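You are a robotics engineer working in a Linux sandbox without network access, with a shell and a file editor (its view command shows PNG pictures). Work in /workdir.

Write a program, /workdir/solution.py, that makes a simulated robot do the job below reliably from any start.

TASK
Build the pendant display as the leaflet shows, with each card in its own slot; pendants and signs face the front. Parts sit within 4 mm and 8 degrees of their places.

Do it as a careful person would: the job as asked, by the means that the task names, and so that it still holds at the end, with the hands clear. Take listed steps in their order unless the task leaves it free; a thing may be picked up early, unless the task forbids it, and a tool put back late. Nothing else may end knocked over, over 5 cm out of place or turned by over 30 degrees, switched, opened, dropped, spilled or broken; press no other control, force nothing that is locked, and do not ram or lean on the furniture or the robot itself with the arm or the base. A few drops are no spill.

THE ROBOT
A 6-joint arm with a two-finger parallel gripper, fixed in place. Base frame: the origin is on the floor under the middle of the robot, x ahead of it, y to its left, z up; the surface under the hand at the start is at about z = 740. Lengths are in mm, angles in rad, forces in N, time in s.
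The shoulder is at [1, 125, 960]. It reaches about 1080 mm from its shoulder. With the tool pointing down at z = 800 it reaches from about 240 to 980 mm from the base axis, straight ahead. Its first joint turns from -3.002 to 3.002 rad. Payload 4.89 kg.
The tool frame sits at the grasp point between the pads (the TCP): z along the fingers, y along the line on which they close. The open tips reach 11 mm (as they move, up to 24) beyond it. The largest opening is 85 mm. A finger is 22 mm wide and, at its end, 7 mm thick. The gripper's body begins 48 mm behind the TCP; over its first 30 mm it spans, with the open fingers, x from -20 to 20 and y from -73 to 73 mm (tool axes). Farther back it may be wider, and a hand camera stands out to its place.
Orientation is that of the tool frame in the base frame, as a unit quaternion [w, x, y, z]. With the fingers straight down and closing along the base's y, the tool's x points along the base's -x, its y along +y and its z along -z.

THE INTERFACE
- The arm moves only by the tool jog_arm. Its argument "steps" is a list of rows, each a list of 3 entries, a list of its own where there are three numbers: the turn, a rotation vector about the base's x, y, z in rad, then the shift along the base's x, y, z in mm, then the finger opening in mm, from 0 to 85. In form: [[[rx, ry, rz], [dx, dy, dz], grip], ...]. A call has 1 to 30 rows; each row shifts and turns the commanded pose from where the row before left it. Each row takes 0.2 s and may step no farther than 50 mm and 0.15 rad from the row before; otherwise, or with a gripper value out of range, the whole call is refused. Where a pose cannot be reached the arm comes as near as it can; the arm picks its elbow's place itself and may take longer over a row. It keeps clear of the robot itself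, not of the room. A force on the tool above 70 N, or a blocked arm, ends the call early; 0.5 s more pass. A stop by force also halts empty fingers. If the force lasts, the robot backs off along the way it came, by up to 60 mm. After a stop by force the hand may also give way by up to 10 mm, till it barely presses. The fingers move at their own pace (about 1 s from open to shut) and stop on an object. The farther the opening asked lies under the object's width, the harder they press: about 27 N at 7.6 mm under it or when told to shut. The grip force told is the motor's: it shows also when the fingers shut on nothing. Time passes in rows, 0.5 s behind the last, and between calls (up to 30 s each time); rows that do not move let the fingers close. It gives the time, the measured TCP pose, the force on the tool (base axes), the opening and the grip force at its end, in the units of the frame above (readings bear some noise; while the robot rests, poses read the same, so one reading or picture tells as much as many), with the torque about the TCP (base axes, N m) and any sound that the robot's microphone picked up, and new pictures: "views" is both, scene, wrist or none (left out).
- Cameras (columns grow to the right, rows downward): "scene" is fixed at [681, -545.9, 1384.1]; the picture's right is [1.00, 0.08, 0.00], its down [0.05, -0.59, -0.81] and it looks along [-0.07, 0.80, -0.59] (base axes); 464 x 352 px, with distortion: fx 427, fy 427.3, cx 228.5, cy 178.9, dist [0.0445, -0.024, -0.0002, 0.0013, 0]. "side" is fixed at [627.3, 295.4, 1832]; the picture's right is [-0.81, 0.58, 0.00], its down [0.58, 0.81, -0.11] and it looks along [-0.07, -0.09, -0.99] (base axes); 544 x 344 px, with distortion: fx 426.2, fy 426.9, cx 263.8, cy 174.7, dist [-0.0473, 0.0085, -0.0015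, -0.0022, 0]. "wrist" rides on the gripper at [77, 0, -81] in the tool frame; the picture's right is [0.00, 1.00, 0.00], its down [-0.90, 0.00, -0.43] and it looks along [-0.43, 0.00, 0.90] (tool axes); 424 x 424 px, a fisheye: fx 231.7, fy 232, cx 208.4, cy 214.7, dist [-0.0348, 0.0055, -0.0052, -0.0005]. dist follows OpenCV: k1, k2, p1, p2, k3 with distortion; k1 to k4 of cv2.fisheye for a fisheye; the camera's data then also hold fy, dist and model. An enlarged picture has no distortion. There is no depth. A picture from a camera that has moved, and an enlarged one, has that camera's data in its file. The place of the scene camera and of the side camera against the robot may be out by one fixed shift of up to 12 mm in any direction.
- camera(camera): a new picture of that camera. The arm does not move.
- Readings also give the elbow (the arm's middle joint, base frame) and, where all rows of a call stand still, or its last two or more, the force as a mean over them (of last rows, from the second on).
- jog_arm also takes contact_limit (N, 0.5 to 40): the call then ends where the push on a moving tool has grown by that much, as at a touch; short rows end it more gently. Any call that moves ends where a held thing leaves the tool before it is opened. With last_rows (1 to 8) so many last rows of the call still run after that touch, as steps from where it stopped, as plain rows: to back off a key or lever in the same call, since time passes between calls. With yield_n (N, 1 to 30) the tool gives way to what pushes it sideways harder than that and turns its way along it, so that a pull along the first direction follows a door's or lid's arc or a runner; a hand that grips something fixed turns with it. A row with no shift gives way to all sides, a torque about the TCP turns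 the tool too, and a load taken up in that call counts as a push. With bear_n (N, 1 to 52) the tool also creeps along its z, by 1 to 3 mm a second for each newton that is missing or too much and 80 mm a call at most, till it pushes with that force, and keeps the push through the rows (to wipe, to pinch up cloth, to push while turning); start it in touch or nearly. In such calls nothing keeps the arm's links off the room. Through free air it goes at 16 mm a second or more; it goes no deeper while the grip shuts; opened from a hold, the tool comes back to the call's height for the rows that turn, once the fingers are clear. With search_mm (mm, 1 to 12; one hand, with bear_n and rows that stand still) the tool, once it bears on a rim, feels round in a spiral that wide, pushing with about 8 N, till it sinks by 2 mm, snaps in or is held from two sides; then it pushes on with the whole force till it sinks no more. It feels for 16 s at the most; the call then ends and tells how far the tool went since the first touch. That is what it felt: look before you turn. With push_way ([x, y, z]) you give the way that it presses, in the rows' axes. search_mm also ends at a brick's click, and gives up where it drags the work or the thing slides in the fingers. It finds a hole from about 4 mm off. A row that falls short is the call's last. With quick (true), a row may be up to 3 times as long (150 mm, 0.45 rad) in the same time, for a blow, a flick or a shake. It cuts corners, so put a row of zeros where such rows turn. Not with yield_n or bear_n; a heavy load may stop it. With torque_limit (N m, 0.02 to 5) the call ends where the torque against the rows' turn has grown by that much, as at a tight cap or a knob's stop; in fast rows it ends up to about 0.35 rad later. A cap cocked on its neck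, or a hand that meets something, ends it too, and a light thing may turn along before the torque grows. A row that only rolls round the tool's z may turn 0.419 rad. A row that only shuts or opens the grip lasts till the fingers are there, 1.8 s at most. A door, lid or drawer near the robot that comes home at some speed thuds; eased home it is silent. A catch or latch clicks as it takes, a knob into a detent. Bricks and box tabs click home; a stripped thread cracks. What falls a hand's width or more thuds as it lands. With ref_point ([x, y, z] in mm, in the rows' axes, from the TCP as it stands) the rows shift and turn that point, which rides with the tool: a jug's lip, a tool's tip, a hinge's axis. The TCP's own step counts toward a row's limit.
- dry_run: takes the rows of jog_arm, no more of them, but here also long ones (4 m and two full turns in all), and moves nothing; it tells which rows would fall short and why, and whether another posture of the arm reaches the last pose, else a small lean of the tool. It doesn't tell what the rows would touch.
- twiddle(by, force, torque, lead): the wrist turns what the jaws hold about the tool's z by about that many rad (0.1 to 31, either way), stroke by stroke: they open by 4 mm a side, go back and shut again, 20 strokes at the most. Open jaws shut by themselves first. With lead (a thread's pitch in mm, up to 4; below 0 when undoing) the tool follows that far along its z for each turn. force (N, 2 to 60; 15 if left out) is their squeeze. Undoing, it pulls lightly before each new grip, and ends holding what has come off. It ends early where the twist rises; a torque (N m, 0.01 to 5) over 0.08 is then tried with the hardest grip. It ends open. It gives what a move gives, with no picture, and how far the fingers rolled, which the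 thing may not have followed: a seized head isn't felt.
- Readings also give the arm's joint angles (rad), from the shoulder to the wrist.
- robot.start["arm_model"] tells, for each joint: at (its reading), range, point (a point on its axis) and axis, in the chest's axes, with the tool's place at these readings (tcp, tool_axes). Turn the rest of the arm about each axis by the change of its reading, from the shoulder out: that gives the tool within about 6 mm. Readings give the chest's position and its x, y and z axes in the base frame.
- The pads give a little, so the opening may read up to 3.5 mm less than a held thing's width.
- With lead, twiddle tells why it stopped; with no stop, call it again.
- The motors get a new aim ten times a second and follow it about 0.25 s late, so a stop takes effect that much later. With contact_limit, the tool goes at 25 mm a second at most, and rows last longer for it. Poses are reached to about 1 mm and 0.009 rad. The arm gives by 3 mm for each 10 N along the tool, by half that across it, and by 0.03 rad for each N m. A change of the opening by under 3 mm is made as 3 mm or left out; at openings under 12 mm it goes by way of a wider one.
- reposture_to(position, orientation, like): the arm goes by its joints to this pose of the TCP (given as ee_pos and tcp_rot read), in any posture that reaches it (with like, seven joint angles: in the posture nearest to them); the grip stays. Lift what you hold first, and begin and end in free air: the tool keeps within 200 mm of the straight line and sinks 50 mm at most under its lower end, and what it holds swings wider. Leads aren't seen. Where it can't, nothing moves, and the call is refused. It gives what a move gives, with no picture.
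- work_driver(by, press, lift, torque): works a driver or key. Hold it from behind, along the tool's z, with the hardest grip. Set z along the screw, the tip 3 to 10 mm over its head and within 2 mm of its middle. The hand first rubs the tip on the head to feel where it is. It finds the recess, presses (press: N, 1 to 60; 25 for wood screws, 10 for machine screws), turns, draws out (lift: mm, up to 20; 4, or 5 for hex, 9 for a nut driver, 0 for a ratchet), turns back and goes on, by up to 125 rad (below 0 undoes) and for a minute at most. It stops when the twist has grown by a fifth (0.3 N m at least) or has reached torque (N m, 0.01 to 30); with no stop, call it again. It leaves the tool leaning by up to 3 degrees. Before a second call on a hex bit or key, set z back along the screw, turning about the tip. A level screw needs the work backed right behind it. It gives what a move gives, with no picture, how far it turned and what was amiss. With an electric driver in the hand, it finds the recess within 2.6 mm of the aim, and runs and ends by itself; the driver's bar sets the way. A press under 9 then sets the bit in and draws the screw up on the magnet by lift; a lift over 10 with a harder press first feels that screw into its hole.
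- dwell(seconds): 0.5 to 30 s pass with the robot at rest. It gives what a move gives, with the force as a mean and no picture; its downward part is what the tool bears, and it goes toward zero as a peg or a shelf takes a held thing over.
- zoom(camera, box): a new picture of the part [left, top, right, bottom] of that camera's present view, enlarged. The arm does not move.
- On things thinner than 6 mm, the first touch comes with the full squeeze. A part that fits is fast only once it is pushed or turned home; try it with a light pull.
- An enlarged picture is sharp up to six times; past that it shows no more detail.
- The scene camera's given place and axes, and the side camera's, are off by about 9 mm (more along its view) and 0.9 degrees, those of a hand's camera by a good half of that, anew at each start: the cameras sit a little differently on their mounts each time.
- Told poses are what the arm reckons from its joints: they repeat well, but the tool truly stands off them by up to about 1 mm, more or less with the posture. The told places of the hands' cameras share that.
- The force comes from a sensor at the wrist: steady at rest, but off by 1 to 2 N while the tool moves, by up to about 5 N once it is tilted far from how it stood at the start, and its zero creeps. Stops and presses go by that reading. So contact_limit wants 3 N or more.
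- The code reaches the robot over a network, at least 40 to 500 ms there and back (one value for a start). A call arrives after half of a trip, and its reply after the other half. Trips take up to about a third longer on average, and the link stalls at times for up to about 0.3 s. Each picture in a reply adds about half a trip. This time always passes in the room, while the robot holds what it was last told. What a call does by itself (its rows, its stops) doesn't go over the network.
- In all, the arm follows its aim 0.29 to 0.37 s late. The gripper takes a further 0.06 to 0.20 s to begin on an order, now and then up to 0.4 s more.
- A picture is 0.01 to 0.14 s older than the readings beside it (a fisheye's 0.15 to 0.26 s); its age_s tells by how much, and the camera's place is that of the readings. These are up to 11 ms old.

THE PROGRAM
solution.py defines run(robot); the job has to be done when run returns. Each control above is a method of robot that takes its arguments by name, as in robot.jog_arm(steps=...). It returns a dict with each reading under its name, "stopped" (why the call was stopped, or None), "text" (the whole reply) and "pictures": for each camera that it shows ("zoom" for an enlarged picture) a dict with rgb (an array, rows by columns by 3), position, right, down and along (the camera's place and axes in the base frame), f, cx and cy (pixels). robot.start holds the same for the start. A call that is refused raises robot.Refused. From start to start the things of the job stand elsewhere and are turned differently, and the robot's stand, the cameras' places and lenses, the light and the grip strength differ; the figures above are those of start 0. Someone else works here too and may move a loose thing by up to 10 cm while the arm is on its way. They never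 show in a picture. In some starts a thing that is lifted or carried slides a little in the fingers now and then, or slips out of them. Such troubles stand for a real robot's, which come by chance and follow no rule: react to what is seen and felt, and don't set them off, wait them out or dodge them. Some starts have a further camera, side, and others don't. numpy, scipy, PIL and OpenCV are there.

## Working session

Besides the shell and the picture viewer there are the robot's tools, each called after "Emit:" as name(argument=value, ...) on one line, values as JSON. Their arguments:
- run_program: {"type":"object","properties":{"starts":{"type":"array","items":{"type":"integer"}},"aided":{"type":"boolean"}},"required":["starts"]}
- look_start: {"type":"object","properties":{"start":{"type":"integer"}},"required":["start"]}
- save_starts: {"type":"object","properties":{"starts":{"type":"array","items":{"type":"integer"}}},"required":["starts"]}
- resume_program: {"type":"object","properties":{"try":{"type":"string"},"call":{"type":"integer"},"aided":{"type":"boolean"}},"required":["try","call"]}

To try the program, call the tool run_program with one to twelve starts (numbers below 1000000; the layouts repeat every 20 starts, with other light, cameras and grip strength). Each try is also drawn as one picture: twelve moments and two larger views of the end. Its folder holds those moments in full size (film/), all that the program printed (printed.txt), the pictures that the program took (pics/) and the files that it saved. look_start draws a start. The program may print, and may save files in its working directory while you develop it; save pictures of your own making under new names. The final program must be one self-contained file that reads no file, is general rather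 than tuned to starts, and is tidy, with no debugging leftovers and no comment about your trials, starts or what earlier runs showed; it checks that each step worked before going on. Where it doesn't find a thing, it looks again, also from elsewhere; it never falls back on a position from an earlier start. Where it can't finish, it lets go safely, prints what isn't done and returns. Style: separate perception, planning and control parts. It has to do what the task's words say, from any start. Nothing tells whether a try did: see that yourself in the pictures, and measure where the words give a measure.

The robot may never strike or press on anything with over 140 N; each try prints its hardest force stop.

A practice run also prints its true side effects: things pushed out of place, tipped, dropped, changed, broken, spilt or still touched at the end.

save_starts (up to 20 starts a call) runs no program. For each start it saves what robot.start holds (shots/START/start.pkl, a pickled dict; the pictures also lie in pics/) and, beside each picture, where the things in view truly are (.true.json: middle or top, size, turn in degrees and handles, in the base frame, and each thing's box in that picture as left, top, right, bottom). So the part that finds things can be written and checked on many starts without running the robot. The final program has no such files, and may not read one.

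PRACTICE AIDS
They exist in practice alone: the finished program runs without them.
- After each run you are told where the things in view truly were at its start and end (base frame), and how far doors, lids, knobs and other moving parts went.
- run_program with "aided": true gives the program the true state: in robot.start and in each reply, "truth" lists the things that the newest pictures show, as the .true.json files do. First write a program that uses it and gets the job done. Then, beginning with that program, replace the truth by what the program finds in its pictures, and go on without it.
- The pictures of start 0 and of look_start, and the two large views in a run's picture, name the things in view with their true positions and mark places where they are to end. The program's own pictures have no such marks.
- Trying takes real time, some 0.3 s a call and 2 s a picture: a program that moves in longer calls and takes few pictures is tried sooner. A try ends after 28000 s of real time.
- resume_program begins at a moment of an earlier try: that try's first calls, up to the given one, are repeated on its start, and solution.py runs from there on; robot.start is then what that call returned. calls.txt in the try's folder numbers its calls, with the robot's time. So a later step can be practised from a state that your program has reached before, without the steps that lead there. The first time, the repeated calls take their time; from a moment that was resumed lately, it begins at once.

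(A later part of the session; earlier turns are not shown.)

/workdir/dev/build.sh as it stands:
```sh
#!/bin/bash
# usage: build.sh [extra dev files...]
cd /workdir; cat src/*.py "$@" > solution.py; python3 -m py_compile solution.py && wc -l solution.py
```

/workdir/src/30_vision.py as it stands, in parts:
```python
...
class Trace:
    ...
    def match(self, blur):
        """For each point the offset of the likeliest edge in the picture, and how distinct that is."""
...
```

```bash
cd /workdir && cat src/60_job.py dev/hooks.py dev/lv.py dev/load.py dev/ed.py dev/drops.py dev/x3.py; ls runs
```

```text
# ======================================================================
# Control: picking a part up and setting it down
# ======================================================================

ENTRY = 9.0         # how far over the rim of its place a part is lined up
PROBES = [(0, 0), (0, -4.5), (0, 0), (-1.5, 0), (1.5, 0), (0, 1.3), (0, -1.3), (-3, 0), (3, 0), (-1.5, 1.3), (1.5, -1.3),
          (1.5, 1.3), (-1.5, -1.3), (-4.5, 0), (4.5, 0), (-6, 0), (6, 0)]


class Handler:
    """Carries out moves, by sight and by touch."""

    def __init__(self, pilot, surveyor):
        self.pilot, self.surveyor = pilot, surveyor

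    def carry_out(self, move):
        """Takes the part to its place. If it won't go there, it is put back where it was."""
        pilot = self.pilot
        origin = self.pick(move)
        taken = pilot.grasp
        for last_try in (False, True):
            try:
                self.align(move, taken)
                self.lower(move.place)
                return self.release(move.grip)
            except Slip:
                raise
            except Trouble as trouble:
                note("TROUBLE", trouble)  # dev
                pilot.feel_to(shift(z=40) @ pilot.aim, 4.0, 15)
                if last_try:
                    pilot.travel_over(shift(z=30) @ origin)
                    pilot.feel_to(origin, 3.0, 5)
                    self.release(move.grip)
                    raise
                self.surveyor.look_round(move.place.pose[:3, 3], ((-60, 15), (60, 15)))

    def pick(self, move):
        """Grips a part and lifts it. Gives the tool's pose at the grip."""
        pilot, part, grip = self.pilot, move.part, move.grip
        part.pose, pilot.grip = move.start, grip.width + SPARE
        hover = part.pose @ grip.tool @ shift(z=-grip.standoff)
        pilot.travel_over(hover)
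        if pilot.aim[2, 3] > hover[2, 3] + 5 and pilot.feel_to(hover, 20.0, 8):
            raise Trouble(f"the hand met something on its way to the {part.name}")
        for reach in (6, 0):
            before = part.pose  # dev
            if not self.surveyor.fit_loose(part, reach):
                raise Trouble(f"the {part.name} is not where it was")
            note("pick", part.name, twist(inverse(before) @ part.pose))  # dev
            if pilot.feel_to(shift(z=3 * grip.by_edges) @ plumb(part) @ grip.tool, 4.0, 6):
                raise Trouble(f"the fingers met something at the {part.name}")
        if grip.by_edges:
            self.touch_down(grip)
        pilot.set_grip(0)
        note("grip", pilot.reading["opening"], pilot.force)  # dev
        if not pilot.holds(grip.width):
            raise Trouble(f"the {part.name} is not between the fingers")
        origin, off = pilot.aim, twist(inverse(plumb(part) @ grip.tool) @ pilot.tool) * (1, 0, 1, 0, 1, 0)
        pilot.held, pilot.held_width, pilot.grasp = part, grip.width, grip.tool @ pose(off[:3], off[3:])
        if pilot.feel_to(shift(z=22) @ pilot.tool, 2.0, 15):
            raise Trouble(f"the {part.name} does not come free")
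        return origin

    def touch_down(self, grip):
        """Feels for what a thin part lies on, and backs off as far as the fingertips advance when they shut."""
        pilot = self.pilot
        advance = fingertip(grip.width) - fingertip(grip.width + SPARE)
        if pilot.feel_to(shift(z=-advance - 7) @ pilot.aim, 0.8, 3):
            note("touch", pilot.tool[2, 3], pilot.aim[2, 3], pilot.force)  # dev
            pilot.follow([pilot.aim @ shift(z=-0.8 * advance)])

    def align(self, move, taken):
        """Brings the held part over its place, seeing both in the same pictures."""
        pilot, part, place = self.pilot, move.part, move.place

        def entry(height=ENTRY):
            return shift(*place.way * (place.depth + height)) @ place.handover

        pilot.travel_over(entry(ENTRY + 12) @ pilot.grasp)
        for attempt in range(4):
            part.pose = pilot.tool @ inverse(pilot.grasp)
            goal = part.at(place.handover).corners
            feet = goal[:, 2] < goal[:, 2].min() + 6
            views = pilot.look(np.r_[part.corners, goal[feet].mean(0) + CORNERS * (40, 40, 10)])
            if not self.surveyor.fit_board(views, place.board, 0 if attempt else 5):
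                raise Trouble(f"the {place.board.name} is not where it was")
            self.surveyor.fit_held(views, taken, move.grip.regular)
            miss = np.abs((part.corners - part.at(entry()).corners)[feet, :2]).max()
            note("miss", round(miss, 2), twist(inverse(entry()) @ part.pose))  # dev
            if attempt and miss < (0.9 if place.depth else 3):
                break
            if attempt:
                pilot.aim = stepped(pilot.aim, 0.6 * step_between(pilot.aim, pilot.tool))
            if pilot.feel_to(entry() @ pilot.grasp, 4.0, 6):
                raise Trouble(f"the {part.name} met something over its place")

    def lower(self, place):
        """Lowers the part till it stops. Where it lands on a slot's rim, it is lifted and tried a little aside."""
        pilot, part, way = self.pilot, self.pilot.held, place.way
        goal, start, slide = part.at(place.handover), pilot.aim, 0.0
        across = goal.pose[:3, 1]
        for x, y in PROBES if place.depth else PROBES[:1]:
            above = shift(*np.cross(across, way) * x + across * y) @ start
            pilot.follow(line(pilot.aim, shift(*way * ((start - pilot.aim)[:3, 3] @ way)) @ pilot.aim, 8) + [above])
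            touched = pilot.feel_to(shift(*-way * (ENTRY + place.depth + place.drop + 5)) @ above, 1.4, 6)
            part.pose = pilot.tool @ inverse(pilot.grasp)
            height = (part.middle - goal.middle) @ way
            note("down", (x, y), bool(touched), twist(inverse(goal.pose) @ part.pose), round(height, 1), pilot.force)  # dev
            if height < slide + (place.leeway if place.depth else 8):
                if place.drop:
                    pilot.follow([shift(z=max(-height, 2)) @ pilot.aim])
                part.pose = part.likely = place.pose
                return
            slide = max(slide, height - place.depth)
        raise Trouble(f"the {part.name} does not go into its place")

    def release(self, grip):
        """Opens the fingers and draws them off the part."""
        pilot = self.pilot
        pilot.held, pilot.held_width = None, 0.0
        pilot.set_grip(grip.width + SPARE)
        pilot.follow(line(pilot.aim, pilot.aim @ shift(z=-grip.standoff), 8))

    def back_off(self, grip):
        """After a trouble: lets go where the hand is, noting where the part was last, and draws back."""
        pilot = self.pilot
        if pilot.held:
            pilot.held.pose = pilot.held.likely = pilot.tool @ inverse(pilot.grasp)
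        self.release(grip)


# ======================================================================
# The job
# ======================================================================

class Builder:
    """Fills the seats in the leaflet's order."""

    MOVES = 14      # for one seat, at most

    def __init__(self, robot):
        self.world = World()
        self.pilot = Pilot(robot, self.world)
        self.surveyor = Surveyor(self.pilot, self.world, robot.start["pictures"]["scene"])
        self.handler = Handler(self.pilot, self.surveyor)

    def build(self):
        self.surveyor.survey()
        for seat in self.world.seats:
            self.fill(seat)

    def next_move(self, seat, grudges):
        """A move towards the seat. What lies where the display is built goes first."""
        world, chain = self.world, self.pilot.chain
        intruders = [part for part in world.loose if world.in_the_way(part)]
        fitting = [part for part in intruders or world.loose if part.name == seat.kind]
        move = plan_move(chain, world, fitting, seat, grudges) or plan_move(chain, world, intruders, None, grudges)
        if not move:
            raise Trouble(f"there is no room to grip the {(intruders or fitting)[0].name}")
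        return move

    def fill(self, seat):
        grudges = collections.Counter()
        for _ in range(self.MOVES):
            move = self.next_move(seat, grudges)
            part, hints = move.part, [move.start, move.place.pose]
            note("MOVE", seat.name, part.name, round(move.cost, 1), type(move.place).__name__, twist(move.place.frame), move.place.drop, twist(move.grip.tool))  # dev
            try:
                self.handler.carry_out(move)
                if move.place is seat and not self.surveyor.faulty([(seat, part)]):
                    seat.part = part
                    return
                found = self.surveyor.examine(part)
            except Trouble as trouble:
                print(f"{seat.name}: {trouble}.")
                note("TROUBLE", trouble)  # dev
                self.handler.back_off(move.grip)
                found = not isinstance(trouble, Slip) and self.surveyor.examine(part)
                grudges.update({move.grip: 3, move.place.frame.tobytes(): 3 * (move.place is not seat)})
            if not found:
                self.surveyor.find_again(part, hints)
            if part.name == seat.kind and seat.holds(part):
                seat.part = part
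                return
        raise Trouble(f"the {seat.name} does not get into its seat")


def run(robot):
    builder = Builder(robot)
    builder.build()


# ---------------------------------------------------------------- dev hooks
import pickle, traceback
np.set_printoptions(precision=3, suppress=True, linewidth=200)
NOTES, LOG, CALLS = [], [], [0]
ORDER = lambda seats: seats


def note(*a):
    NOTES.append("[%d|%d] " % (CALLS[0], len(LOG) - 1) + " ".join(str(x) for x in a).replace("np.float64", "").replace("np.float32", ""))


_run, _Builder = run, Builder


class Spy:
    def __init__(self, robot):
        self.robot, self.start, self.Refused, self.builder, self.last = robot, robot.start, robot.Refused, None, {}

    def __getattr__(self, name):
        def call(**k):
            r = getattr(self.robot, name)(**k)
            CALLS[0] += 1
            for p in r["pictures"].values():
                b = self.builder
                bodies = [(x.name, [n for n, s in globals().items() if s is x.shape][0], x.pose.copy()) for x in b.world.bodies()]
                LOG.append(dict(p, rgb=cv2.imencode(".png", p["rgb"])[1], call=CALLS[0], mount=b.pilot.mount, opening=b.pilot.opening,
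                                bodies=bodies, held=b.pilot.held.name if b.pilot.held else None, grasp=b.pilot.grasp, truth=r.get("truth")))
            return r
        return call


def run(robot):
    spy = Spy(robot)
    global Builder

    class Builder(_Builder):
        def __init__(self, robot):
            super().__init__(robot)
            spy.builder = self
    try:
        _run(spy)
    except BaseException as e:
        note("CRASH", traceback.format_exc()[-900:])
        print("CRASH", repr(e))
    open("notes.txt", "w").write("\n".join(NOTES) + "\n")
    pickle.dump(LOG, open("log.pkl", "wb"))
# usage: lv.py rundir "indices" cols scale [o]  (o: overlay the bodies as logged with the NEXT picture, p: as logged with this one)
exec(open('/workdir/dev/load.py').read())
def load(d):
    L=pickle.load(open(d+'/log.pkl','rb'))
    for e in L: e['rgb']=cv2.imdecode(e['rgb'],1)
    return L
def bodies(e): return [Body(n,globals()[s],p) for n,s,p in e['bodies']]
def vw(e): return View(e,e['mount'],e['opening'])
if __name__=='__main__' and len(sys.argv)>4:
    L=load(sys.argv[1]); idx=[i for i in eval(sys.argv[2]) if i<len(L)]; k=float(sys.argv[4]); ims=[]
    for i in idx:
        if len(sys.argv)>5:
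            j=i
            if sys.argv[5]=='o':
                while j<len(L)-1 and L[j]['call']-L[i]['call']==j-i: j+=1
            ims.append(overlay(vw(L[i]),bodies(L[j]),k=k))
        else: ims.append(cv2.resize(bright(L[i]['rgb']),None,fx=k,fy=k,interpolation=cv2.INTER_CUBIC if k>1 else cv2.INTER_AREA))
    show([np.ascontiguousarray(i[::-1,::-1]) for i in ims],'/workdir/tmp/a.png',int(sys.argv[3]),1,idx,br=False)
import glob,pickle,sys
sys.path.insert(0,'/workdir/dev')
for _f in sorted(glob.glob('/workdir/src/*.py')): exec(compile(open(_f).read(),_f,'exec'))
from show import show, bright
np.set_printoptions(precision=3,suppress=True,linewidth=170)
def overlay(view,bodies,scene=(),k=2,match=True):
    im=cv2.resize(bright(view.rgb),None,fx=k,fy=k,interpolation=cv2.INTER_CUBIC)
    for b in bodies:
        t=Trace(view,b,list(scene)+list(bodies))
        if not len(t.points): continue
        t.linearise(); t.match(0.3)
        for p,o,s,sp in zip(t.pixels,t.offsets,t.strength,t.spread):
            ok=abs(o)<sp and s>0.3
            cv2.circle(im,tuple(int(round(((c+0.5)*k-0.5)*16)) for c in p),18,(0,255,0) if ok else (255,0,255),-1,cv2.LINE_AA,4)
    return im
def rect(view,T,ax,ay,org,xr,yr,res,grid=10):
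    xs=np.arange(xr[0],xr[1],res); ys=np.arange(yr[1],yr[0],-res)
    P=np.array(org)+xs[None,:,None]*np.array(ax)+ys[:,None,None]*np.array(ay)
    uv=view.project(apply(T,P)).astype(np.float32)
    im=cv2.remap(bright(view.rgb),uv[...,0],uv[...,1],cv2.INTER_CUBIC)
    if grid:
        for x in range(int(np.ceil(xr[0]/grid))*grid,int(xr[1]),grid):
            c=min(int(round((x-xr[0])/res)),len(xs)-1); im[::4,c]=(0,0,255); cv2.putText(im,str(x),(c+2,10),0,0.35,(0,0,255),1)
        for y in range(int(np.ceil(yr[0]/grid))*grid,int(yr[1]),grid):
            c=min(int(round((yr[1]-y)/res)),len(ys)-1); im[c,::4]=(0,0,255); cv2.putText(im,str(y),(2,c-2),0,0.35,(0,0,255),1)
    return im
exec(open('/workdir/dev/truth.py').read())
import time,json
def truth(k):
    T=[]
    for f in glob.glob('/workdir/shots/%s/pics/*.true.json'%(int(k)%20)):
        j=json.load(open(f)); j=j if isinstance(j,list) else j.get('things',j)
        T+=[t for t in j if t['centre'] not in [u['centre'] for u in T]]
    return truth_bodies(T)
def edit(p,*pairs):
    s=open(p).read()
    for a,b in pairs:
        if isinstance(a,tuple):
            i=s.index(a[0]); j=s.index(a[1],i) if a[1] else len(s); s=s[:i]+b+s[j:]
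        else:
            assert a in s,(p,a); s=s.replace(a,b)
    open(p,'w').write(s)
exec(open('/workdir/dev/lv.py').read().split("if __name__")[0])
import re
def drops(d):
    L=load(d); out=[]
    for l in open(d+'/notes.txt'):
        m=re.match(r'\[(\d+)\|(\d+)\] DROP (.*?) \[(.*)\]',l)
        if m:
            i=int(m[2])+1; t=eval('['+m[4]+']')
            out.append(dict(name=m[3],at=pose(t[:3],t[3:]),L=L[i:i+4],run=d,i=i))
    return out
def _run(robot):
    b=Builder(robot); b.survey(); w=b.world; arm=b.arm
    rng=np.random.default_rng(int(abs(robot.start["ee_pos"][0])*10))
    S=w.seats
    for seat in [S[17],S[5],S[10],S[15],S[0],S[1],S[2],S[3],S[18]]:
        try:
            part=next(p for p in w.loose if p.name==seat.kind)
            goal=seat.frame.copy(); goal=w.base.pose@goal
            b.pick(part,[(0,shift(z=60)@goal)])
            route=b.route_to(shift(z=70)@goal@b.grasp,floor=50)
            n=max(int(rng.uniform(0.3,0.95)*len(route)),1)
            rows,last=[],arm.aim
            for i,f in enumerate(route[:n]):
                st=step_between(last,f); rows.append([st[3:].tolist(),st[:3].tolist(),0.0 if i<n-2 else 70.0]); last=f
            rows=rows[-30:]+[]
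            arm.reading=robot.jog_arm(steps=rows); arm.aim=arm.tool; b.held=None; arm.held_width=0; arm.set_grip(85)
            w.parts.remove(part); at=arm.tool@inverse(b.grasp); mid=apply(at,part.shape.middle)
            note("DROP",part.name,list(twist(at).round(4)))
            mid[2]=w.table+15; out=np.arctan2(mid[1],mid[0])
            for turn,slant in ((-100,22),(0,0),(0,35),(100,22)):
                b.look_at(mid,out+turn*DEG,slant,330,floor=170,low=14); arm.photo()
            note("DROPVIEWS")
        except Trouble as t:
            note("TROUBLE",seat.name,t); print("TROUBLE",seat.name,str(t)[:60])
            if b.held: w.parts.remove(b.held)
            b.held=None; arm.held_width=0; arm.set_grip(60); arm.follow(line(arm.aim,shift(z=100)@arm.aim))
002_start0
003_start12
004_start12
005_start0
005_start1
006_start10
006_start13
006_start15
006_start2
006_start3
006_start8
007_start1
008_start4
009_start4
010_start3
010_start4
010_start5
010_start6
010_start7
010_start9
011_start11
011_start12
011_start4
011_start7
012_start17
012_start18
012_start19
```

```bash
cd /workdir && dev/build.sh dev/hooks.py
```

```text
2106 solution.py
```

Emit:
run_program(starts=[10,13], aided=true)

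```text
start 10: the program ran to its end; ended at 1535 s after 544 calls; force stops 0; side effects: none; picture: runs/013_start10/film.png
truly, at the start (base frame, mm): display base middle [596.0, 350.0, 749.0], turned -172.0 degrees; stepped side middle [358.0, 468.0, 810.0], turned -45.0 degrees; stepped side middle [465.0, 576.0, 810.0], turned -45.0 degrees; slotted rail middle [301.0, 632.0, 767.0], turned 45.0 degrees; slotted rail middle [338.0, 595.0, 767.0], turned 45.0 degrees; slotted rail middle [435.0, 433.0, 752.0], turned -135.0 degrees; header sign middle [447.0, 486.0, 773.0], turned -135.0 degrees; brass nameplate middle [717.0, 66.0, 773.0], turned -45.0 degrees; round pendant card middle [823.0, 172.0, 775.0], turned -45.0 degrees; bar pendant card middle [801.0, 48.0, 775.0], turned -45.0 degrees; ring pendant card middle [809.0, 261.0, 775.0], turned -45.0 degrees; diamond pendant card middle [787.0, 136.0, 775.0], turned -45.0 degrees; bar pendant card middle [699.0, 150.0, 775.0], turned -45.0 degrees; ring pendant card middle [911.0, 159.0, 775.0], turned -45.0 degrees; diamond pendant card middle [838.0, 85.0, 775.0], turned -45.0 degrees; round pendant card middle [735.0, 187.0, 775.0], turned -45.0 degrees
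truly, at the end (base frame, mm): display base middle [596.0, 350.0, 749.0], turned -172.0 degrees; stepped side middle [728.0, 353.0, 814.0], turned -172.0 degrees; stepped side middle [470.0, 318.0, 814.0], turned -172.0 degrees; slotted rail middle [593.0, 381.0, 781.0], turned 7.0 degrees; slotted rail middle [598.0, 346.0, 803.0], turned 8.0 degrees; slotted rail middle [602.0, 310.0, 825.0], turned 7.0 degrees; header sign middle [605.0, 282.0, 879.0], turned -172.0 degrees; brass nameplate middle [588.0, 417.0, 764.0], turned -172.0 degrees; round pendant card middle [682.0, 395.0, 807.0], turned -173.0 degrees; bar pendant card middle [623.0, 385.0, 807.0], turned -173.0 degrees; ring pendant card middle [564.0, 376.0, 807.0], turned -173.0 degrees; diamond pendant card middle [503.0, 373.0, 807.0], turned -173.0 degrees; bar pendant card middle [687.0, 357.0, 829.0], turned -172.0 degrees; ring pendant card middle [627.0, 352.0, 829.0], turned -172.0 degrees; diamond pendant card middle [567.0, 345.0, 829.0], turned -172.0 degrees; round pendant card middle [508.0, 338.0, 829.0], turned -172.0 degrees
Looking again: a rail is missing.

start 13: the program ran to its end; ended at 1428 s after 508 calls; force stops 0; side effects: none; picture: runs/013_start13/film.png
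truly, at the start (base frame, mm): display base middle [622.0, 99.0, 749.0], turned -45.0 degrees; stepped side middle [358.0, 185.0, 810.0], turned -45.0 degrees; stepped side middle [465.0, 293.0, 810.0], turned -45.0 degrees; slotted rail middle [301.0, 349.0, 767.0], turned 45.0 degrees; slotted rail middle [338.0, 313.0, 767.0], turned 45.0 degrees; slotted rail middle [501.0, 160.0, 767.0], turned -121.0 degrees; header sign middle [447.0, 204.0, 773.0], turned -135.0 degrees; brass nameplate middle [723.0, -218.0, 773.0], turned -40.0 degrees; round pendant card middle [819.0, -104.0, 775.0], turned -40.0 degrees; bar pendant card middle [808.0, -230.0, 775.0], turned -40.0 degrees; ring pendant card middle [799.0, -17.0, 775.0], turned -40.0 degrees; diamond pendant card middle [786.0, -143.0, 775.0], turned -40.0 degrees; bar pendant card middle [698.0, -136.0, 775.0], turned -40.0 degrees; ring pendant card middle [908.0, -111.0, 775.0], turned -40.0 degrees; diamond pendant card middle [841.0, -190.0, 775.0], turned -40.0 degrees; round pendant card middle [731.0, -97.0, 775.0], turned -40.0 degrees
truly, at the end (base frame, mm): display base middle [622.0, 99.0, 749.0], turned -45.0 degrees; stepped side middle [725.0, 18.0, 814.0], turned -45.0 degrees; stepped side middle [541.0, 202.0, 814.0], turned -45.0 degrees; slotted rail middle [627.0, 103.0, 803.0], turned 135.0 degrees; slotted rail middle [600.0, 78.0, 781.0], turned 135.0 degrees; slotted rail middle [651.0, 128.0, 825.0], turned 135.0 degrees; header sign middle [671.0, 148.0, 879.0], turned -45.0 degrees; brass nameplate middle [574.0, 52.0, 764.0], turned -45.0 degrees; round pendant card middle [534.0, 138.0, 807.0], turned -45.0 degrees; bar pendant card middle [580.0, 100.0, 807.0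], turned -45.0 degrees; ring pendant card middle [620.0, 55.0, 807.0], turned -45.0 degrees; diamond pendant card middle [662.0, 13.0, 807.0], turned -45.0 degrees; bar pendant card middle [561.0, 164.0, 829.0], turned -45.0 degrees; ring pendant card middle [604.0, 122.0, 829.0], turned -45.0 degrees; diamond pendant card middle [647.0, 80.0, 829.0], turned -45.0 degrees; round pendant card middle [688.0, 36.0, 829.0], turned -45.0 degrees
left side: the tray is not where it was.
```

View /workdir/runs/013_start10/film.png

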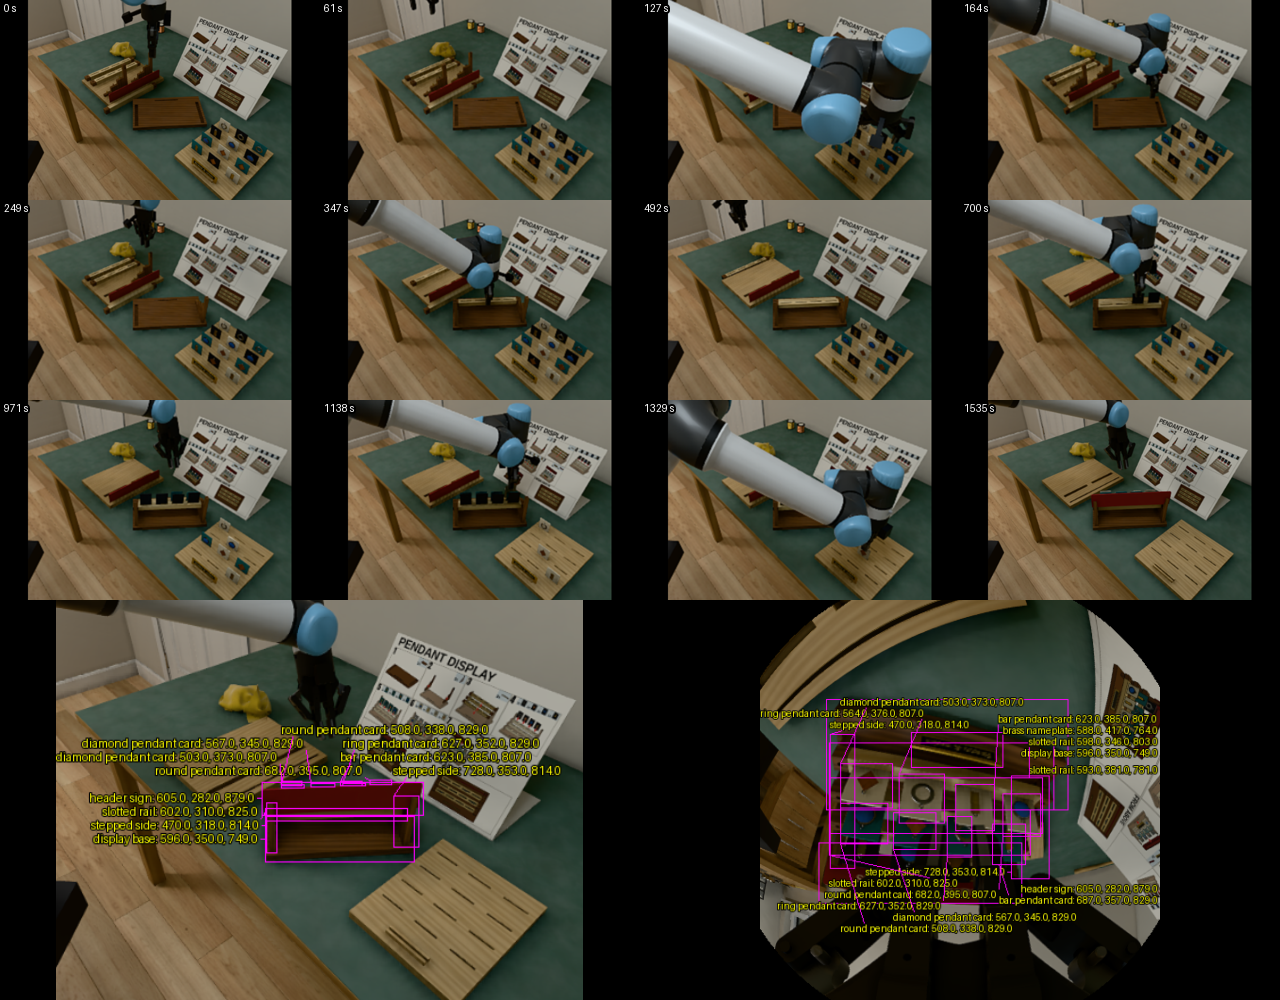

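```bash
cd /workdir && cut -c1-190 runs/013_start10/notes.txt | head -150
```

```text
[14|6] mount [ 0.813  4.875 -1.221  0.007 -0.013  0.002] [(0.85), (0.88), (0.92)]
[16|7] tray [(0.43), (0.49)]
[16|7] rail? 0.73 [301. 634. 770.] -0.0
[16|7] rail? 0.57 [340. 592. 772.] 0.0
[30|14] mount [ 0.118  4.087 -0.686  0.006 -0.011  0.006] [(0.86), (0.93), (0.95)]
[32|15] tray [(0.66), (0.41)]
[32|15] rail? 0.82 [340. 595. 768.] 1.0
[32|15] rail? 0.81 [303. 633. 768.] 1.0
[32|15] rail? 0.68 [436. 434. 753.] -0.0
[32|15] rail? 0.65 [343. 594. 772.] -0.0
[32|15] rail? 0.65 [306. 631. 773.] 0.0
[32|15] rail? 0.53 [320. 613. 771.] 0.0
[32|15] rail? 0.51 [329. 606. 768.] 1.0
[32|15] rail? 0.39 [590. 348. 768.] 1.0
[32|15] rack [(0.36), (0.84)]
[34|16] names 1 0.07558505199165699
[36|17] names 3 0.047045444870168485
[38|18] names 0 0.715479978999463
[48|22] mount [-0.515  3.467 -0.607  0.005 -0.009  0.   ] [(0.85), (0.93), (0.94), (0.88), (0.77), (0.92), (0.87)]
[48|22] rail pattern 0.9340438740327954
[48|22] rail pattern 0.8487774416183432
[48|22] rail pattern 0.16495992739995322
[54|24] examine rail [(0.76), (0.7)] [-1.235 -0.629  0.452  0.007  0.006  0.002]
[54|24] orient 0.0 0.01 [ 0. -1.  0.]
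[54|24] orient 0.0 -0.03 [-0.  1.  0.]
[54|24] orient 0.092 -0.01 [-0. -1. -0.]
[54|24] orient 0.092 0.03 [ 0.  1. -0.]
[54|24] MOVE left side side 0.3 Seat [-130.      15.       8.       0.       0.       1.571] 0.0 [20.     0.    70.298  0.     3.142  0.   ]
[56|25] pick side [-1.637  0.425 -0.2    0.002 -0.001  0.009]
[60|27] pick side [ 0.47  -0.271 -0.244  0.    -0.     0.001]
[62|27] grip 12.0 [-0.6  0.2  0.4]
[66|29] base 0.95 [-0.113 -0.512 -0.41  -0.    -0.     0.001]
[66|29] held 0.72 [-0.359 -0.113  0.029 -0.001 -0.001  0.004]
[66|29] miss 2.43 [ 2.355 -0.447 59.686  0.007  0.001 -0.002]
[69|31] base 0.88 [ 0.071  0.158 -0.152 -0.     0.    -0.001]
[69|31] held 0.69 [-0.465 -0.184  0.116 -0.001 -0.     0.001]
[69|31] miss 1.02 [ 0.953 -0.479 -0.477 -0.003  0.002  0.001]
[72|33] base 0.86 [-0.16   0.183 -0.059 -0.     0.     0.   ]
[72|33] held 0.69 [-0.465 -0.209  0.065 -0.001 -0.     0.002]
[72|33] miss 0.46 [ 0.106 -0.467  0.036 -0.003  0.002  0.   ]
[74|33] STOP stopped in row 18: the force on the tool changed by as muc [-0.6  0.   0.1]
[74|33] down (0, 0) True [-0.264 -0.229  0.791 -0.002  0.005  0.   ] 0.8 [-0.6  0.   0.1]
[78|34] base 0.77 [ 0.377 -1.031  0.142 -0.     0.    -0.009]
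[78|34] rival 0.66
[78|34] SEATED left side 0.84 [-0.773  1.167  0.213  0.005 -0.     0.009]
[78|34] MOVE right side side 0.3 Seat [130.     15.      8.      0.      0.      1.571] 0.0 [20.     0.    70.298  0.     3.142  0.   ]
[80|35] pick side [-0.265  1.569  0.004  0.001  0.     0.007]
[84|37] pick side [ 0.096 -0.184 -0.087  0.    -0.     0.001]
[86|37] grip 12.0 [-1.   0.2 -0.5]
[90|39] base 0.89 [-0.504  1.585  0.836 -0.     0.     0.007]
[90|39] held 0.63 [-0.047 -0.076 -0.024 -0.001  0.     0.001]
[90|39] miss 2.38 [-2.51  -1.613 56.553  0.001  0.004 -0.007]
[93|41] base 0.93 [ 0.443 -0.017  0.157  0.     0.     0.001]
[93|41] held 0.78 [ 0.018 -0.209 -0.174  0.     0.    -0.001]
[93|41] miss 1.28 [ 0.275 -1.183 -0.238 -0.     0.004  0.002]
[96|43] base 0.92 [-0.071 -0.025  0.146 -0.     0.     0.001]
[96|43] held 0.75 [ 0.096 -0.134 -0.027  0.     0.001 -0.001]
[96|43] miss 0.26 [ 0.137 -0.193 -0.635 -0.     0.005  0.001]
[98|43] STOP stopped in row 19: the force on the tool changed by as muc [-1.5  0.1  0.1]
[98|43] down (0, 0) True [-0.113  0.138 -0.804 -0.001  0.006  0.001] -0.8 [-1.5  0.1  0.1]
[102|44] base 0.82 [-0.5   -0.454 -0.711 -0.     0.    -0.   ]
[102|44] rival 0.6
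[102|44] SEATED right side 0.84 [-0.072  0.459 -0.155  0.009 -0.001  0.002]
[102|44] MOVE bottom rail rail 0.1 Seat [  0. -31.  32.   0.   0.   0.] 0.0 [-0.     0.    28.931  0.     3.142  0.   ]
[108|46] pick rail [ 0.63  -0.377  0.205  0.    -0.     0.006]
[111|48] pick rail [ 0.175 -0.188  0.009  0.    -0.     0.001]
[113|48] grip 23.9 [-0.9 -0.3  0.8]
[117|50] base 0.83 [ 1.118  0.124  0.396  0.     0.    -0.002]
[117|50] held 0.95 [ 0.14  -0.107  0.998 -0.     0.005  0.002]
[117|50] miss 1.42 [-1.252 -0.162 29.439  0.007  0.015  0.006]
[120|52] base 0.86 [-0.072 -0.046 -0.165 -0.     0.    -0.   ]
[120|52] held 0.95 [ 0.14  -0.141  0.962 -0.     0.005  0.002]
[120|52] miss 1.71 [ 0.144 -0.871 -0.071 -0.003 -0.002  0.006]
[123|54] base 0.86 [-0.097  0.185  0.003 -0.     0.     0.   ]
[123|54] held 0.95 [ 0.126 -0.127  0.984 -0.     0.005  0.002]
[123|54] miss 0.82 [-0.733  0.157 -0.406 -0.003 -0.001 -0.002]
[125|54] STOP stopped in row 20: the force on the tool changed by as muc [-1.5  0.   0. ]
[125|54] down (0, 0) True [-0.655 -0.211 -1.21  -0.001  0.004 -0.004] -1.2 [-1.5  0.   0. ]
[130|55] base 0.8 [-0.816  0.448 -1.008 -0.     0.     0.001]
[130|55] rival 0.53
[130|55] SEATED bottom rail 0.95 [-0.236 -0.409  0.217  0.001  0.007 -0.001]
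[130|55] MOVE middle rail rail 0.1 Seat [ 0.  5. 54.  0.  0.  0.] 0.0 [ 0.    -0.    28.931 -3.142  0.     0.   ]
[133|56] pick rail [ 0.584 -0.184  0.056  0.     0.     0.007]
[136|58] pick rail [-0.006  0.103 -0.276 -0.     0.001 -0.   ]
[138|58] grip 23.9 [-0.7  0.4  0. ]
[142|60] base 0.85 [ 0.209 -0.19   0.708 -0.    -0.    -0.   ]
[142|60] held 0.95 [ 0.075 -0.185 -0.093 -0.    -0.002  0.001]
[142|60] miss 0.86 [ 0.029  0.856 24.099  0.002  0.006  0.   ]
[145|62] base 0.86 [ 0.294 -0.087  0.203 -0.    -0.    -0.001]
[145|62] held 0.95 [ 0.099 -0.138 -0.197 -0.    -0.004  0.001]
[145|62] miss 0.2 [ 0.102 -0.163 -0.288  0.002 -0.001  0.   ]
[147|62] STOP stopped in row 19: the force on the tool changed by as muc [-1.   0.5 -0.3]
[147|62] down (0, 0) True [-0.14  -0.491  0.411 -0.    -0.001  0.   ] 0.4 [-1.   0.5 -0.3]
[151|63] base 0.86 [-0.676  0.132 -0.708 -0.     0.     0.001]
[151|63] rival 0.44
[151|63] SEATED middle rail 0.94 [-0.182 -0.348  0.244  0.001  0.005  0.001]
[151|63] MOVE top rail rail 20.0 Place [  0.    104.     18.      0.      0.      3.142] 3.0 [-122.      23.193    9.       1.571   -0.       0.   ]
[155|65] pick rail [-0.328 -0.042  0.233  0.    -0.001 -0.   ]
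[158|67] pick rail [-0.152  0.026 -0.096 -0.     0.001 -0.001]
[160|67] grip 17.9 [-1.4  0.8  0.2]
[165|69] tray 0.93 [-1.073 -1.162 -0.005  0.    -0.     0.01 ]
[165|69] held 0.9 [-0.582 -0.04   0.55  -0.001  0.001  0.001]
[165|69] miss 4.46 [-2.989 48.02  53.175 -0.001 -0.013 -0.004]
[168|71] tray 0.78 [ 0.    -0.182 -0.006 -0.    -0.     0.001]
[168|71] held 0.94 [ 0.259 -0.088 -0.378 -0.    -0.003  0.001]
[168|71] miss 0.85 [-0.     0.724  1.133  0.    -0.005 -0.004]
[170|71] STOP stopped in row 14: the force on the tool changed by as muc [ 0.4 -0.3 -0.6]
[170|71] down (0, 0) True [ 0.052 -1.957 -1.836  0.    -0.005 -0.004] -2.7 [ 0.4 -0.3 -0.6]
[178|73] examine rail [(0.38), (0.33)] [ 8.646 -6.307 -1.848 -0.08   0.022  0.008]
[187|77] base 0.76 [ 1.255  1.021 -0.049  0.    -0.     0.   ]
[187|77] tray 0.97 [ 0.25   0.15  -0.75   0.    -0.    -0.005]
[187|77] hunt [((2.61), [274.0, 664.0, 749.0]), ((2.54), [274.0, 664.0, 749.0]), ((2.48), [274.0, 664.0, 749.0])]
[192|79] examine rail [(0.94), (0.56)] [ 0.286 -0.008 -0.827  0.043  0.    -0.002]
[192|79] orient 0.611 0.03 [-0.  0.  1.]
[192|79] orient 0.611 -0.01 [ 0. -0.  1.]
[192|79] orient 0.0 -0.03 [ 0.  0. -1.]
[192|79] orient 0.0 0.01 [-0. -0. -1.]
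[192|79] MOVE top rail rail 6.3 Seat [ 0. 41. 76.  0.  0.  0.] 0.0 [-90.     -0.     32.931  -3.142   0.      0.   ]
[196|81] pick rail [ 0.465 -0.395  0.455 -0.     0.    -0.   ]
[199|83] pick rail [-0.252  0.217 -0.002 -0.     0.    -0.   ]
[201|83] grip 23.9 [-1.4  0.   1. ]
[205|85] base 0.83 [-0.828 -1.517  0.178 -0.    -0.    -0.003]
[205|85] held 0.92 [-0.296 -0.295  0.876 -0.    -0.003  0.001]
[205|85] miss 1.54 [-0.176  1.558 59.329 -0.002  0.002  0.   ]
[208|87] base 0.9 [-0.006 -0.199  0.288 -0.    -0.    -0.001]
[208|87] held 0.95 [-0.661 -0.191  1.03  -0.     0.008  0.001]
[208|87] miss 0.98 [-0.968 -0.134  0.047 -0.002 -0.009  0.001]
[211|89] base 0.89 [ 0.248  0.141 -0.083 -0.    -0.     0.   ]
[211|89] held 0.95 [-0.633 -0.186  0.888 -0.     0.008  0.001]
[211|89] miss 0.37 [ 0.135 -0.279  0.43  -0.002 -0.008  0.001]
[213|89] STOP stopped in row 19: the force on the tool changed by as muc [-1.   0.2  0.5]
[213|89] down (0, 0) True [-0.147 -0.267 -0.393 -0.    -0.002 -0.001] -0.4 [-1.   0.2  0.5]
[217|90] base 0.87 [-0.7   -0.049 -0.13  -0.     0.     0.002]
[217|90] rival 0.44
[217|90] SEATED top rail 0.93 [ 1.154 -0.08   0.337  0.001  0.005 -0.001]
[217|90] MOVE black ring card black ring card 0.2 Seat [-90.  41.  80.   0.   0.   0.] 0.0 [ 0.    -0.    74.124 -3.142  0.     0.   ]
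[221|91] rack 0.63 [-1.452  2.367 -0.581 -0.     0.     0.008]
[221|91] card 0.77
[221|91] pick black ring card [-2.408  2.173 -1.748 -0.001 -0.003 -0.009]
[223|92] rack 0.71 [ 0.459 -0.139  0.894 -0.     0.    -0.01 ]
[223|92] card 0.71
[223|92] pick black ring card [ 1.423 -0.144  0.894 -0.     0.    -0.01 ]
[225|92] grip 2.1 [-1.3  0.2 -0.6]
[228|93] base 0.87 [ 0.136 -0.084 -0.556 -0.    -0.    -0.003]
[228|93] held 0.91 [ 0.    -0.126 -0.     0.001  0.     0.002]
[228|93] miss 1.45 [-1.404  0.337 58.538  0.002  0.002 -0.005]
[230|94] base 0.91 [-0.077 -0.168 -0.109 -0.    -0.     0.001]
[230|94] held 0.85 [ 0.002 -0.16  -0.     0.002  0.     0.002]
[230|94] miss 1.46 [-1.413  0.324  0.985  0.004  0.003 -0.005]
[232|95] base 0.91 [-0.395  0.034  0.011 -0.    -0.    -0.   ]
```

```bash
cd /workdir && cat > dev/sm.py <<'E'
import sys,re,numpy as np
for d in sys.argv[1:]:
    t=open(d+'/notes.txt').read().split('\n'); print('==',d)
    st={}
    for l in t:
        m=re.match(r'\[(\d+)\|(\d+)\] (\S+) ?(.*)',l)
        if not m:
            if l.strip(): print(l[:200])
            continue
        k,r=m[3],m[4]; show=False
        def num(i=0): return float(re.findall(r'-?\d+\.\d+',r)[i])
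        if k in('base','rack','tray','held','card','rival') and not r.startswith('['):
            v=num(); st.setdefault(k,[]).append(v); show=v<{'base':.6,'rack':.55,'tray':.6,'held':.5,'card':.45,'rival':-1}[k]
        elif k=='SEATED': v=num(); st.setdefault(k,[]).append(v); show=v<0.55
        elif k=='MOVE': show='Seat' not in r or num()>8
        elif k=='down': show=not r.startswith('(0, 0) True') or abs(float(re.findall(r'\] (-?\d+\.\d+) \[',r)[0]))>2.5
        elif k=='STOP': show='changed by as' not in r
        elif k=='miss': st.setdefault(k,[]).append(num())
        elif k in('pick','grip','mount','rail?','rail','orient'): show=False
        else: show=True
        if show: print(l[:170])
    print({k:(len(v),min(v),round(float(np.median(v)),2)) for k,v in st.items()})
E
python3 dev/sm.py runs/013_start10 runs/013_start13; python3 dev/lv.py runs/013_start10 "[69,71,72,73,74,75,76,77]" 4 0.75
```

```text
== runs/013_start10
[16|7] tray [(0.43), (0.49)]
[32|15] tray [(0.66), (0.41)]
[32|15] rack [(0.36), (0.84)]
[34|16] names 1 0.07558505199165699
[36|17] names 3 0.047045444870168485
[38|18] names 0 0.715479978999463
[54|24] examine rail [(0.76), (0.7)] [-1.235 -0.629  0.452  0.007  0.006  0.002]
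[151|63] MOVE top rail rail 20.0 Place [  0.    104.     18.      0.      0.      3.142] 3.0 [-122.      23.193    9.       1.571   -0.       0.   ]
[170|71] down (0, 0) True [ 0.052 -1.957 -1.836  0.    -0.005 -0.004] -2.7 [ 0.4 -0.3 -0.6]
[178|73] examine rail [(0.38), (0.33)] [ 8.646 -6.307 -1.848 -0.08   0.022  0.008]
[187|77] hunt [((2.61), [274.0, 664.0, 749.0]), ((2.54), [274.0, 664.0, 749.0]), ((2.48), [274.0, 664.0, 749.0])]
[192|79] examine rail [(0.94), (0.56)] [ 0.286 -0.008 -0.827  0.043  0.    -0.002]
[257|101] SEATED black diamond card 0.0 [ 0.224  0.265 -0.183  0.021  0.004  0.   ]
[262|103] examine black diamond card [(0.89)] [-0.915  0.385  1.797 -0.07   0.008  0.006]
[325|120] examine teal bar card [(0.92)] [-0.135  0.832  1.083  0.04   0.001  0.001]
[462|157] examine white ring card [(0.87)] [-0.172  1.123  1.     0.035  0.001 -0.004]
[503|171] down (0, 0) True [-0.743  0.413  7.267  0.003  0.005 -0.001] 7.3 [-1.7 -1.  -0.7]
[505|171] down (0, -4.5) True [-0.697 -4.123 29.267  0.003  0.003 -0.001] 29.3 [-2.8 -0.7 -0.2]
[507|171] down (0, 0) True [-0.764  0.534  7.367  0.002  0.001 -0.001] 7.4 [-2.5 -1.  -0.6]
[510|171] down (-1.5, 0) True [-2.806  0.589 -0.633  0.003  0.003 -0.001] -0.6 [-2.3 -0.4 -0.6]
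[537|178] down (0, -4.5) True [ 0.039 -4.519  5.2   -0.004 -0.002 -0.   ] 5.2 [-1.5 -0.5 -1. ]
[539|178] down (0, 0) True [ 0.674 -0.072 -2.808 -0.006 -0.002  0.002] -2.8 [-1.8 -0.8 -1.3]
{'base': (71, 0.64, 0.85), 'held': (53, 0.61, 0.86), 'miss': (53, 0.15, 0.88), 'rival': (19, 0.39, 0.66), 'SEATED': (19, 0.0, 0.87), 'tray': (3, 0.78, 0.93), 'rack': (24, 0.63, 0.78), 'card': (24, 0.71, 0.86)}
== runs/013_start13
[16|7] tray [(0.7), (0.46)]
[16|7] rack [(0.4), (0.72)]
[18|8] names 0 0.45591863101431795
[27|12] MOVE left side rail 3.0 Place [ 0.  0. 18.  0.  0.  0.] 0.0 [30.     0.    28.931  0.     3.142  0.   ]
[45|20] tray 0.23 [-0.064  0.001 -0.001  0.     0.    -0.001]
[45|20] TROUBLE the tray is not where it was
[56|26] tray 0.17 [0.004 0.002 0.    0.    0.    0.   ]
[56|26] TROUBLE the tray is not where it was
[62|26] TROUBLE the tray is not where it was
[69|28] examine rail [(0.24), (0.25)] [-1.57  13.553 13.873  1.595 -0.02  -0.003]
[77|32] hunt [((2.38), [500.0, 160.0, 767.0]), ((2.32), [500.0, 160.0, 766.0]), ((2.27), [500.0, 160.0, 767.0])]
[82|34] examine rail [(0.93), (0.65)] [ 0.315  1.581  0.863  0.05  -0.     0.   ]
[82|34] MOVE left side rail 2.9 Place [ 0.     0.    18.     0.     0.     3.142] 0.0 [-30.      0.     28.931   0.      3.142   0.   ]
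[98|41] tray 0.46 [-0.677  0.196 -0.001  0.    -0.    -0.   ]
[98|41] TROUBLE the tray is not where it was
[120|49] examine rail [(0.81), (0.56)] [-1.271 -0.044  0.486  0.008 -0.004 -0.005]
[270|106] held 0.47 [ 0.001  0.57  -0.002 -0.003  0.    -0.001]
[362|132] held 0.46 [ 0.002  0.008 -0.    -0.     0.     0.002]
[400|142] down (0, 0) True [ 0.332  0.271 11.284 -0.002 -0.002  0.002] 11.3 [-0.3 -0.3  0.4]
[402|142] down (0, -4.5) True [-0.381 -4.96  14.284 -0.002 -0.002  0.002] 14.3 [ 0.6 -0.6  0.7]
[431|150] examine white bar card [(0.81)] [ 0.225  2.042  1.451  0.047 -0.005  0.009]
[504|172] down (0, 0) True [ 0.827  0.221 -2.632 -0.002 -0.001  0.   ] -2.6 [ 0.7 -0.4  1.4]
{'tray': (11, 0.17, 0.84), 'held': (50, 0.46, 0.85), 'miss': (50, 0.11, 0.86), 'base': (65, 0.65, 0.82), 'rival': (19, 0.33, 0.65), 'SEATED': (19, 0.69, 0.77), 'rack': (24, 0.58, 0.73), 'card': (24, 0.62, 0.84)}
```

View /workdir/tmp/a.png

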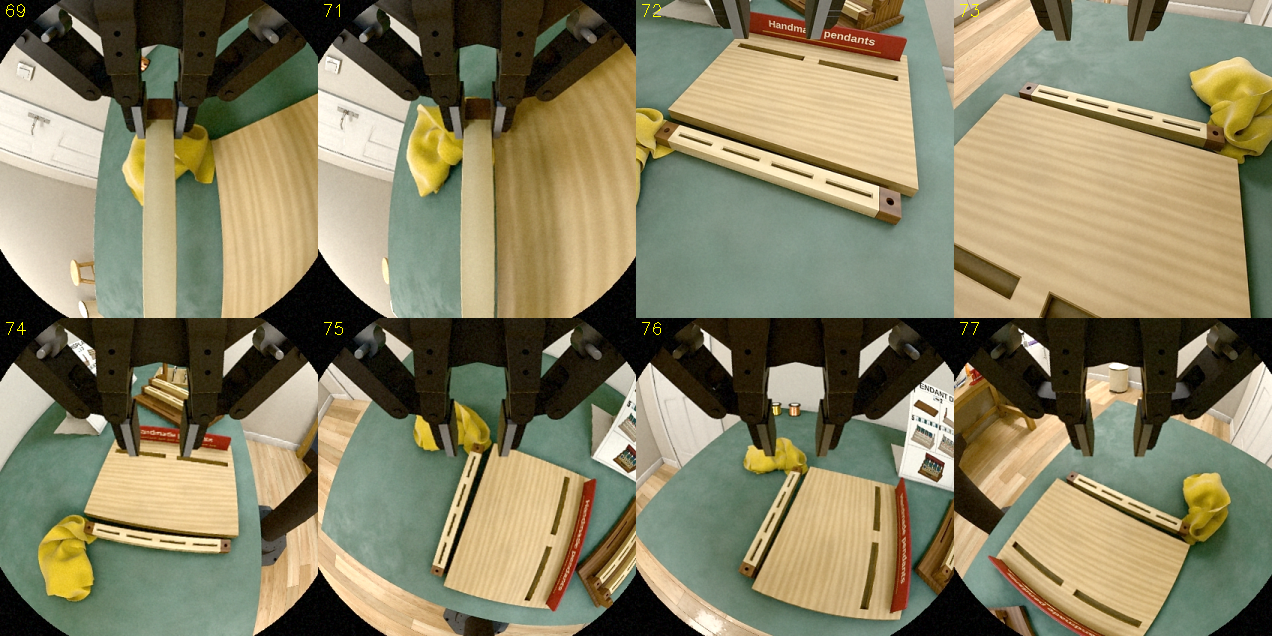

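```bash
cd /workdir && sed -n '/^\[27|12\]/,/^\[120/p' runs/013_start13/notes.txt | cut -c1-150; python3 dev/lv.py runs/013_start13 "[17,18,19,20,25,26,27,28,40,41,42,43]" 4 0.75 o
```

```text
[27|12] mount [ 0.596 -1.789 -7.68  -0.004 -0.003 -0.   ] [(0.88), (0.88), (0.93), (0.92), (0.8), (0.75), (0.78)]
[27|12] rail pattern 1.2295320133368175
[27|12] rail pattern 0.8624358512461185
[27|12] rail pattern 1.048464407833914
[27|12] MOVE left side rail 3.0 Place [ 0.  0. 18.  0.  0.  0.] 0.0 [30.     0.    28.931  0.     3.142  0.   ]
[32|14] pick rail [ 0.365 -0.467 -0.26   0.    -0.    -0.003]
[35|16] pick rail [ 0.2   -0.136  0.037  0.    -0.001 -0.   ]
[37|16] grip 23.9 [-0.3  0.6  0.1]
[41|18] tray 0.9 [ 0.248  1.83  -0.469  0.    -0.    -0.001]
[41|18] held 0.86 [-1.013 -0.105  0.695 -0.    -0.001 -0.002]
[41|18] miss 1.54 [  0.338  -1.494 131.241   0.005   0.002   0.008]
[45|20] tray 0.23 [-0.064  0.001 -0.001  0.     0.    -0.001]
[45|20] TROUBLE the tray is not where it was
[50|22] tray 0.76 [ 0.126 -3.38  -0.311  0.     0.    -0.003]
[53|24] tray 0.9 [-0.459  2.843 -0.422  0.    -0.     0.004]
[53|24] held 0.84 [-0.01  -0.11   0.653 -0.    -0.007 -0.   ]
[53|24] miss 2.47 [-0.743 -2.336 87.449  0.004 -0.012 -0.003]
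[56|26] tray 0.17 [0.004 0.002 0.    0.    0.    0.   ]
[56|26] TROUBLE the tray is not where it was
[62|26] TROUBLE the tray is not where it was
[69|28] examine rail [(0.24), (0.25)] [-1.57  13.553 13.873  1.595 -0.02  -0.003]
[77|32] base 0.73 [ 0.817 -0.36  -0.827 -0.     0.    -0.001]
[77|32] tray 0.88 [ 0.82  -1.56   0.528  0.     0.    -0.002]
[77|32] hunt [((2.38), [500.0, 160.0, 767.0]), ((2.32), [500.0, 160.0, 766.0]), ((2.27), [500.0, 160.0, 767.0])]
[82|34] examine rail [(0.93), (0.65)] [ 0.315  1.581  0.863  0.05  -0.     0.   ]
[82|34] orient 0.0 0.009 [-0.  0. -1.]
[82|34] orient 0.0 -0.029 [ 0. -0. -1.]
[82|34] orient 0.595 -0.009 [0. 0. 1.]
[82|34] orient 0.595 0.029 [-0. -0.  1.]
[82|34] MOVE left side rail 2.9 Place [ 0.     0.    18.     0.     0.     3.142] 0.0 [-30.      0.     28.931   0.      3.142   0.   ]
[85|35] pick rail [-0.115  0.257  0.369  0.    -0.     0.   ]
[88|37] pick rail [-0.058 -0.003  0.125  0.    -0.     0.   ]
[90|37] grip 23.9 [ 0.2 -0.6  0.9]
[94|39] tray 0.89 [ 0.988  1.853 -0.273  0.    -0.    -0.   ]
[94|39] held 0.85 [-0.053 -0.311  0.162 -0.     0.004 -0.003]
[94|39] miss 2.05 [  1.099   1.724 131.724   0.001   0.007   0.002]
[98|41] tray 0.46 [-0.677  0.196 -0.001  0.    -0.    -0.   ]
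[98|41] TROUBLE the tray is not where it was
[103|43] tray 0.78 [-1.292 -2.902 -0.099  0.     0.    -0.003]
[107|45] tray 0.89 [ 1.289  2.51  -0.234  0.    -0.     0.002]
[107|45] held 0.86 [-0.052 -0.335  0.434 -0.     0.009 -0.001]
[107|45] miss 3.17 [  0.962   3.123 132.016   0.      0.001  -0.004]
[111|47] tray 0.84 [-0.508 -0.287 -0.018 -0.     0.     0.   ]
[111|47] held 0.91 [-0.043 -0.312  0.46  -0.     0.008 -0.001]
[111|47] miss 1.51 [-1.526  0.018 -0.849 -0.    -0.    -0.004]
[113|47] STOP stopped in row 9: the force on the tool changed by as much [ 0.8 -0.7 -0.7]
[113|47] down (0, 0) True [-1.388 -0.26   0.653 -0.    -0.    -0.004] 0.7 [ 0.8 -0.7 -0.7]
[120|49] examine rail [(0.81), (0.56)] [-1.271 -0.044  0.486  0.008 -0.004 -0.005]
```

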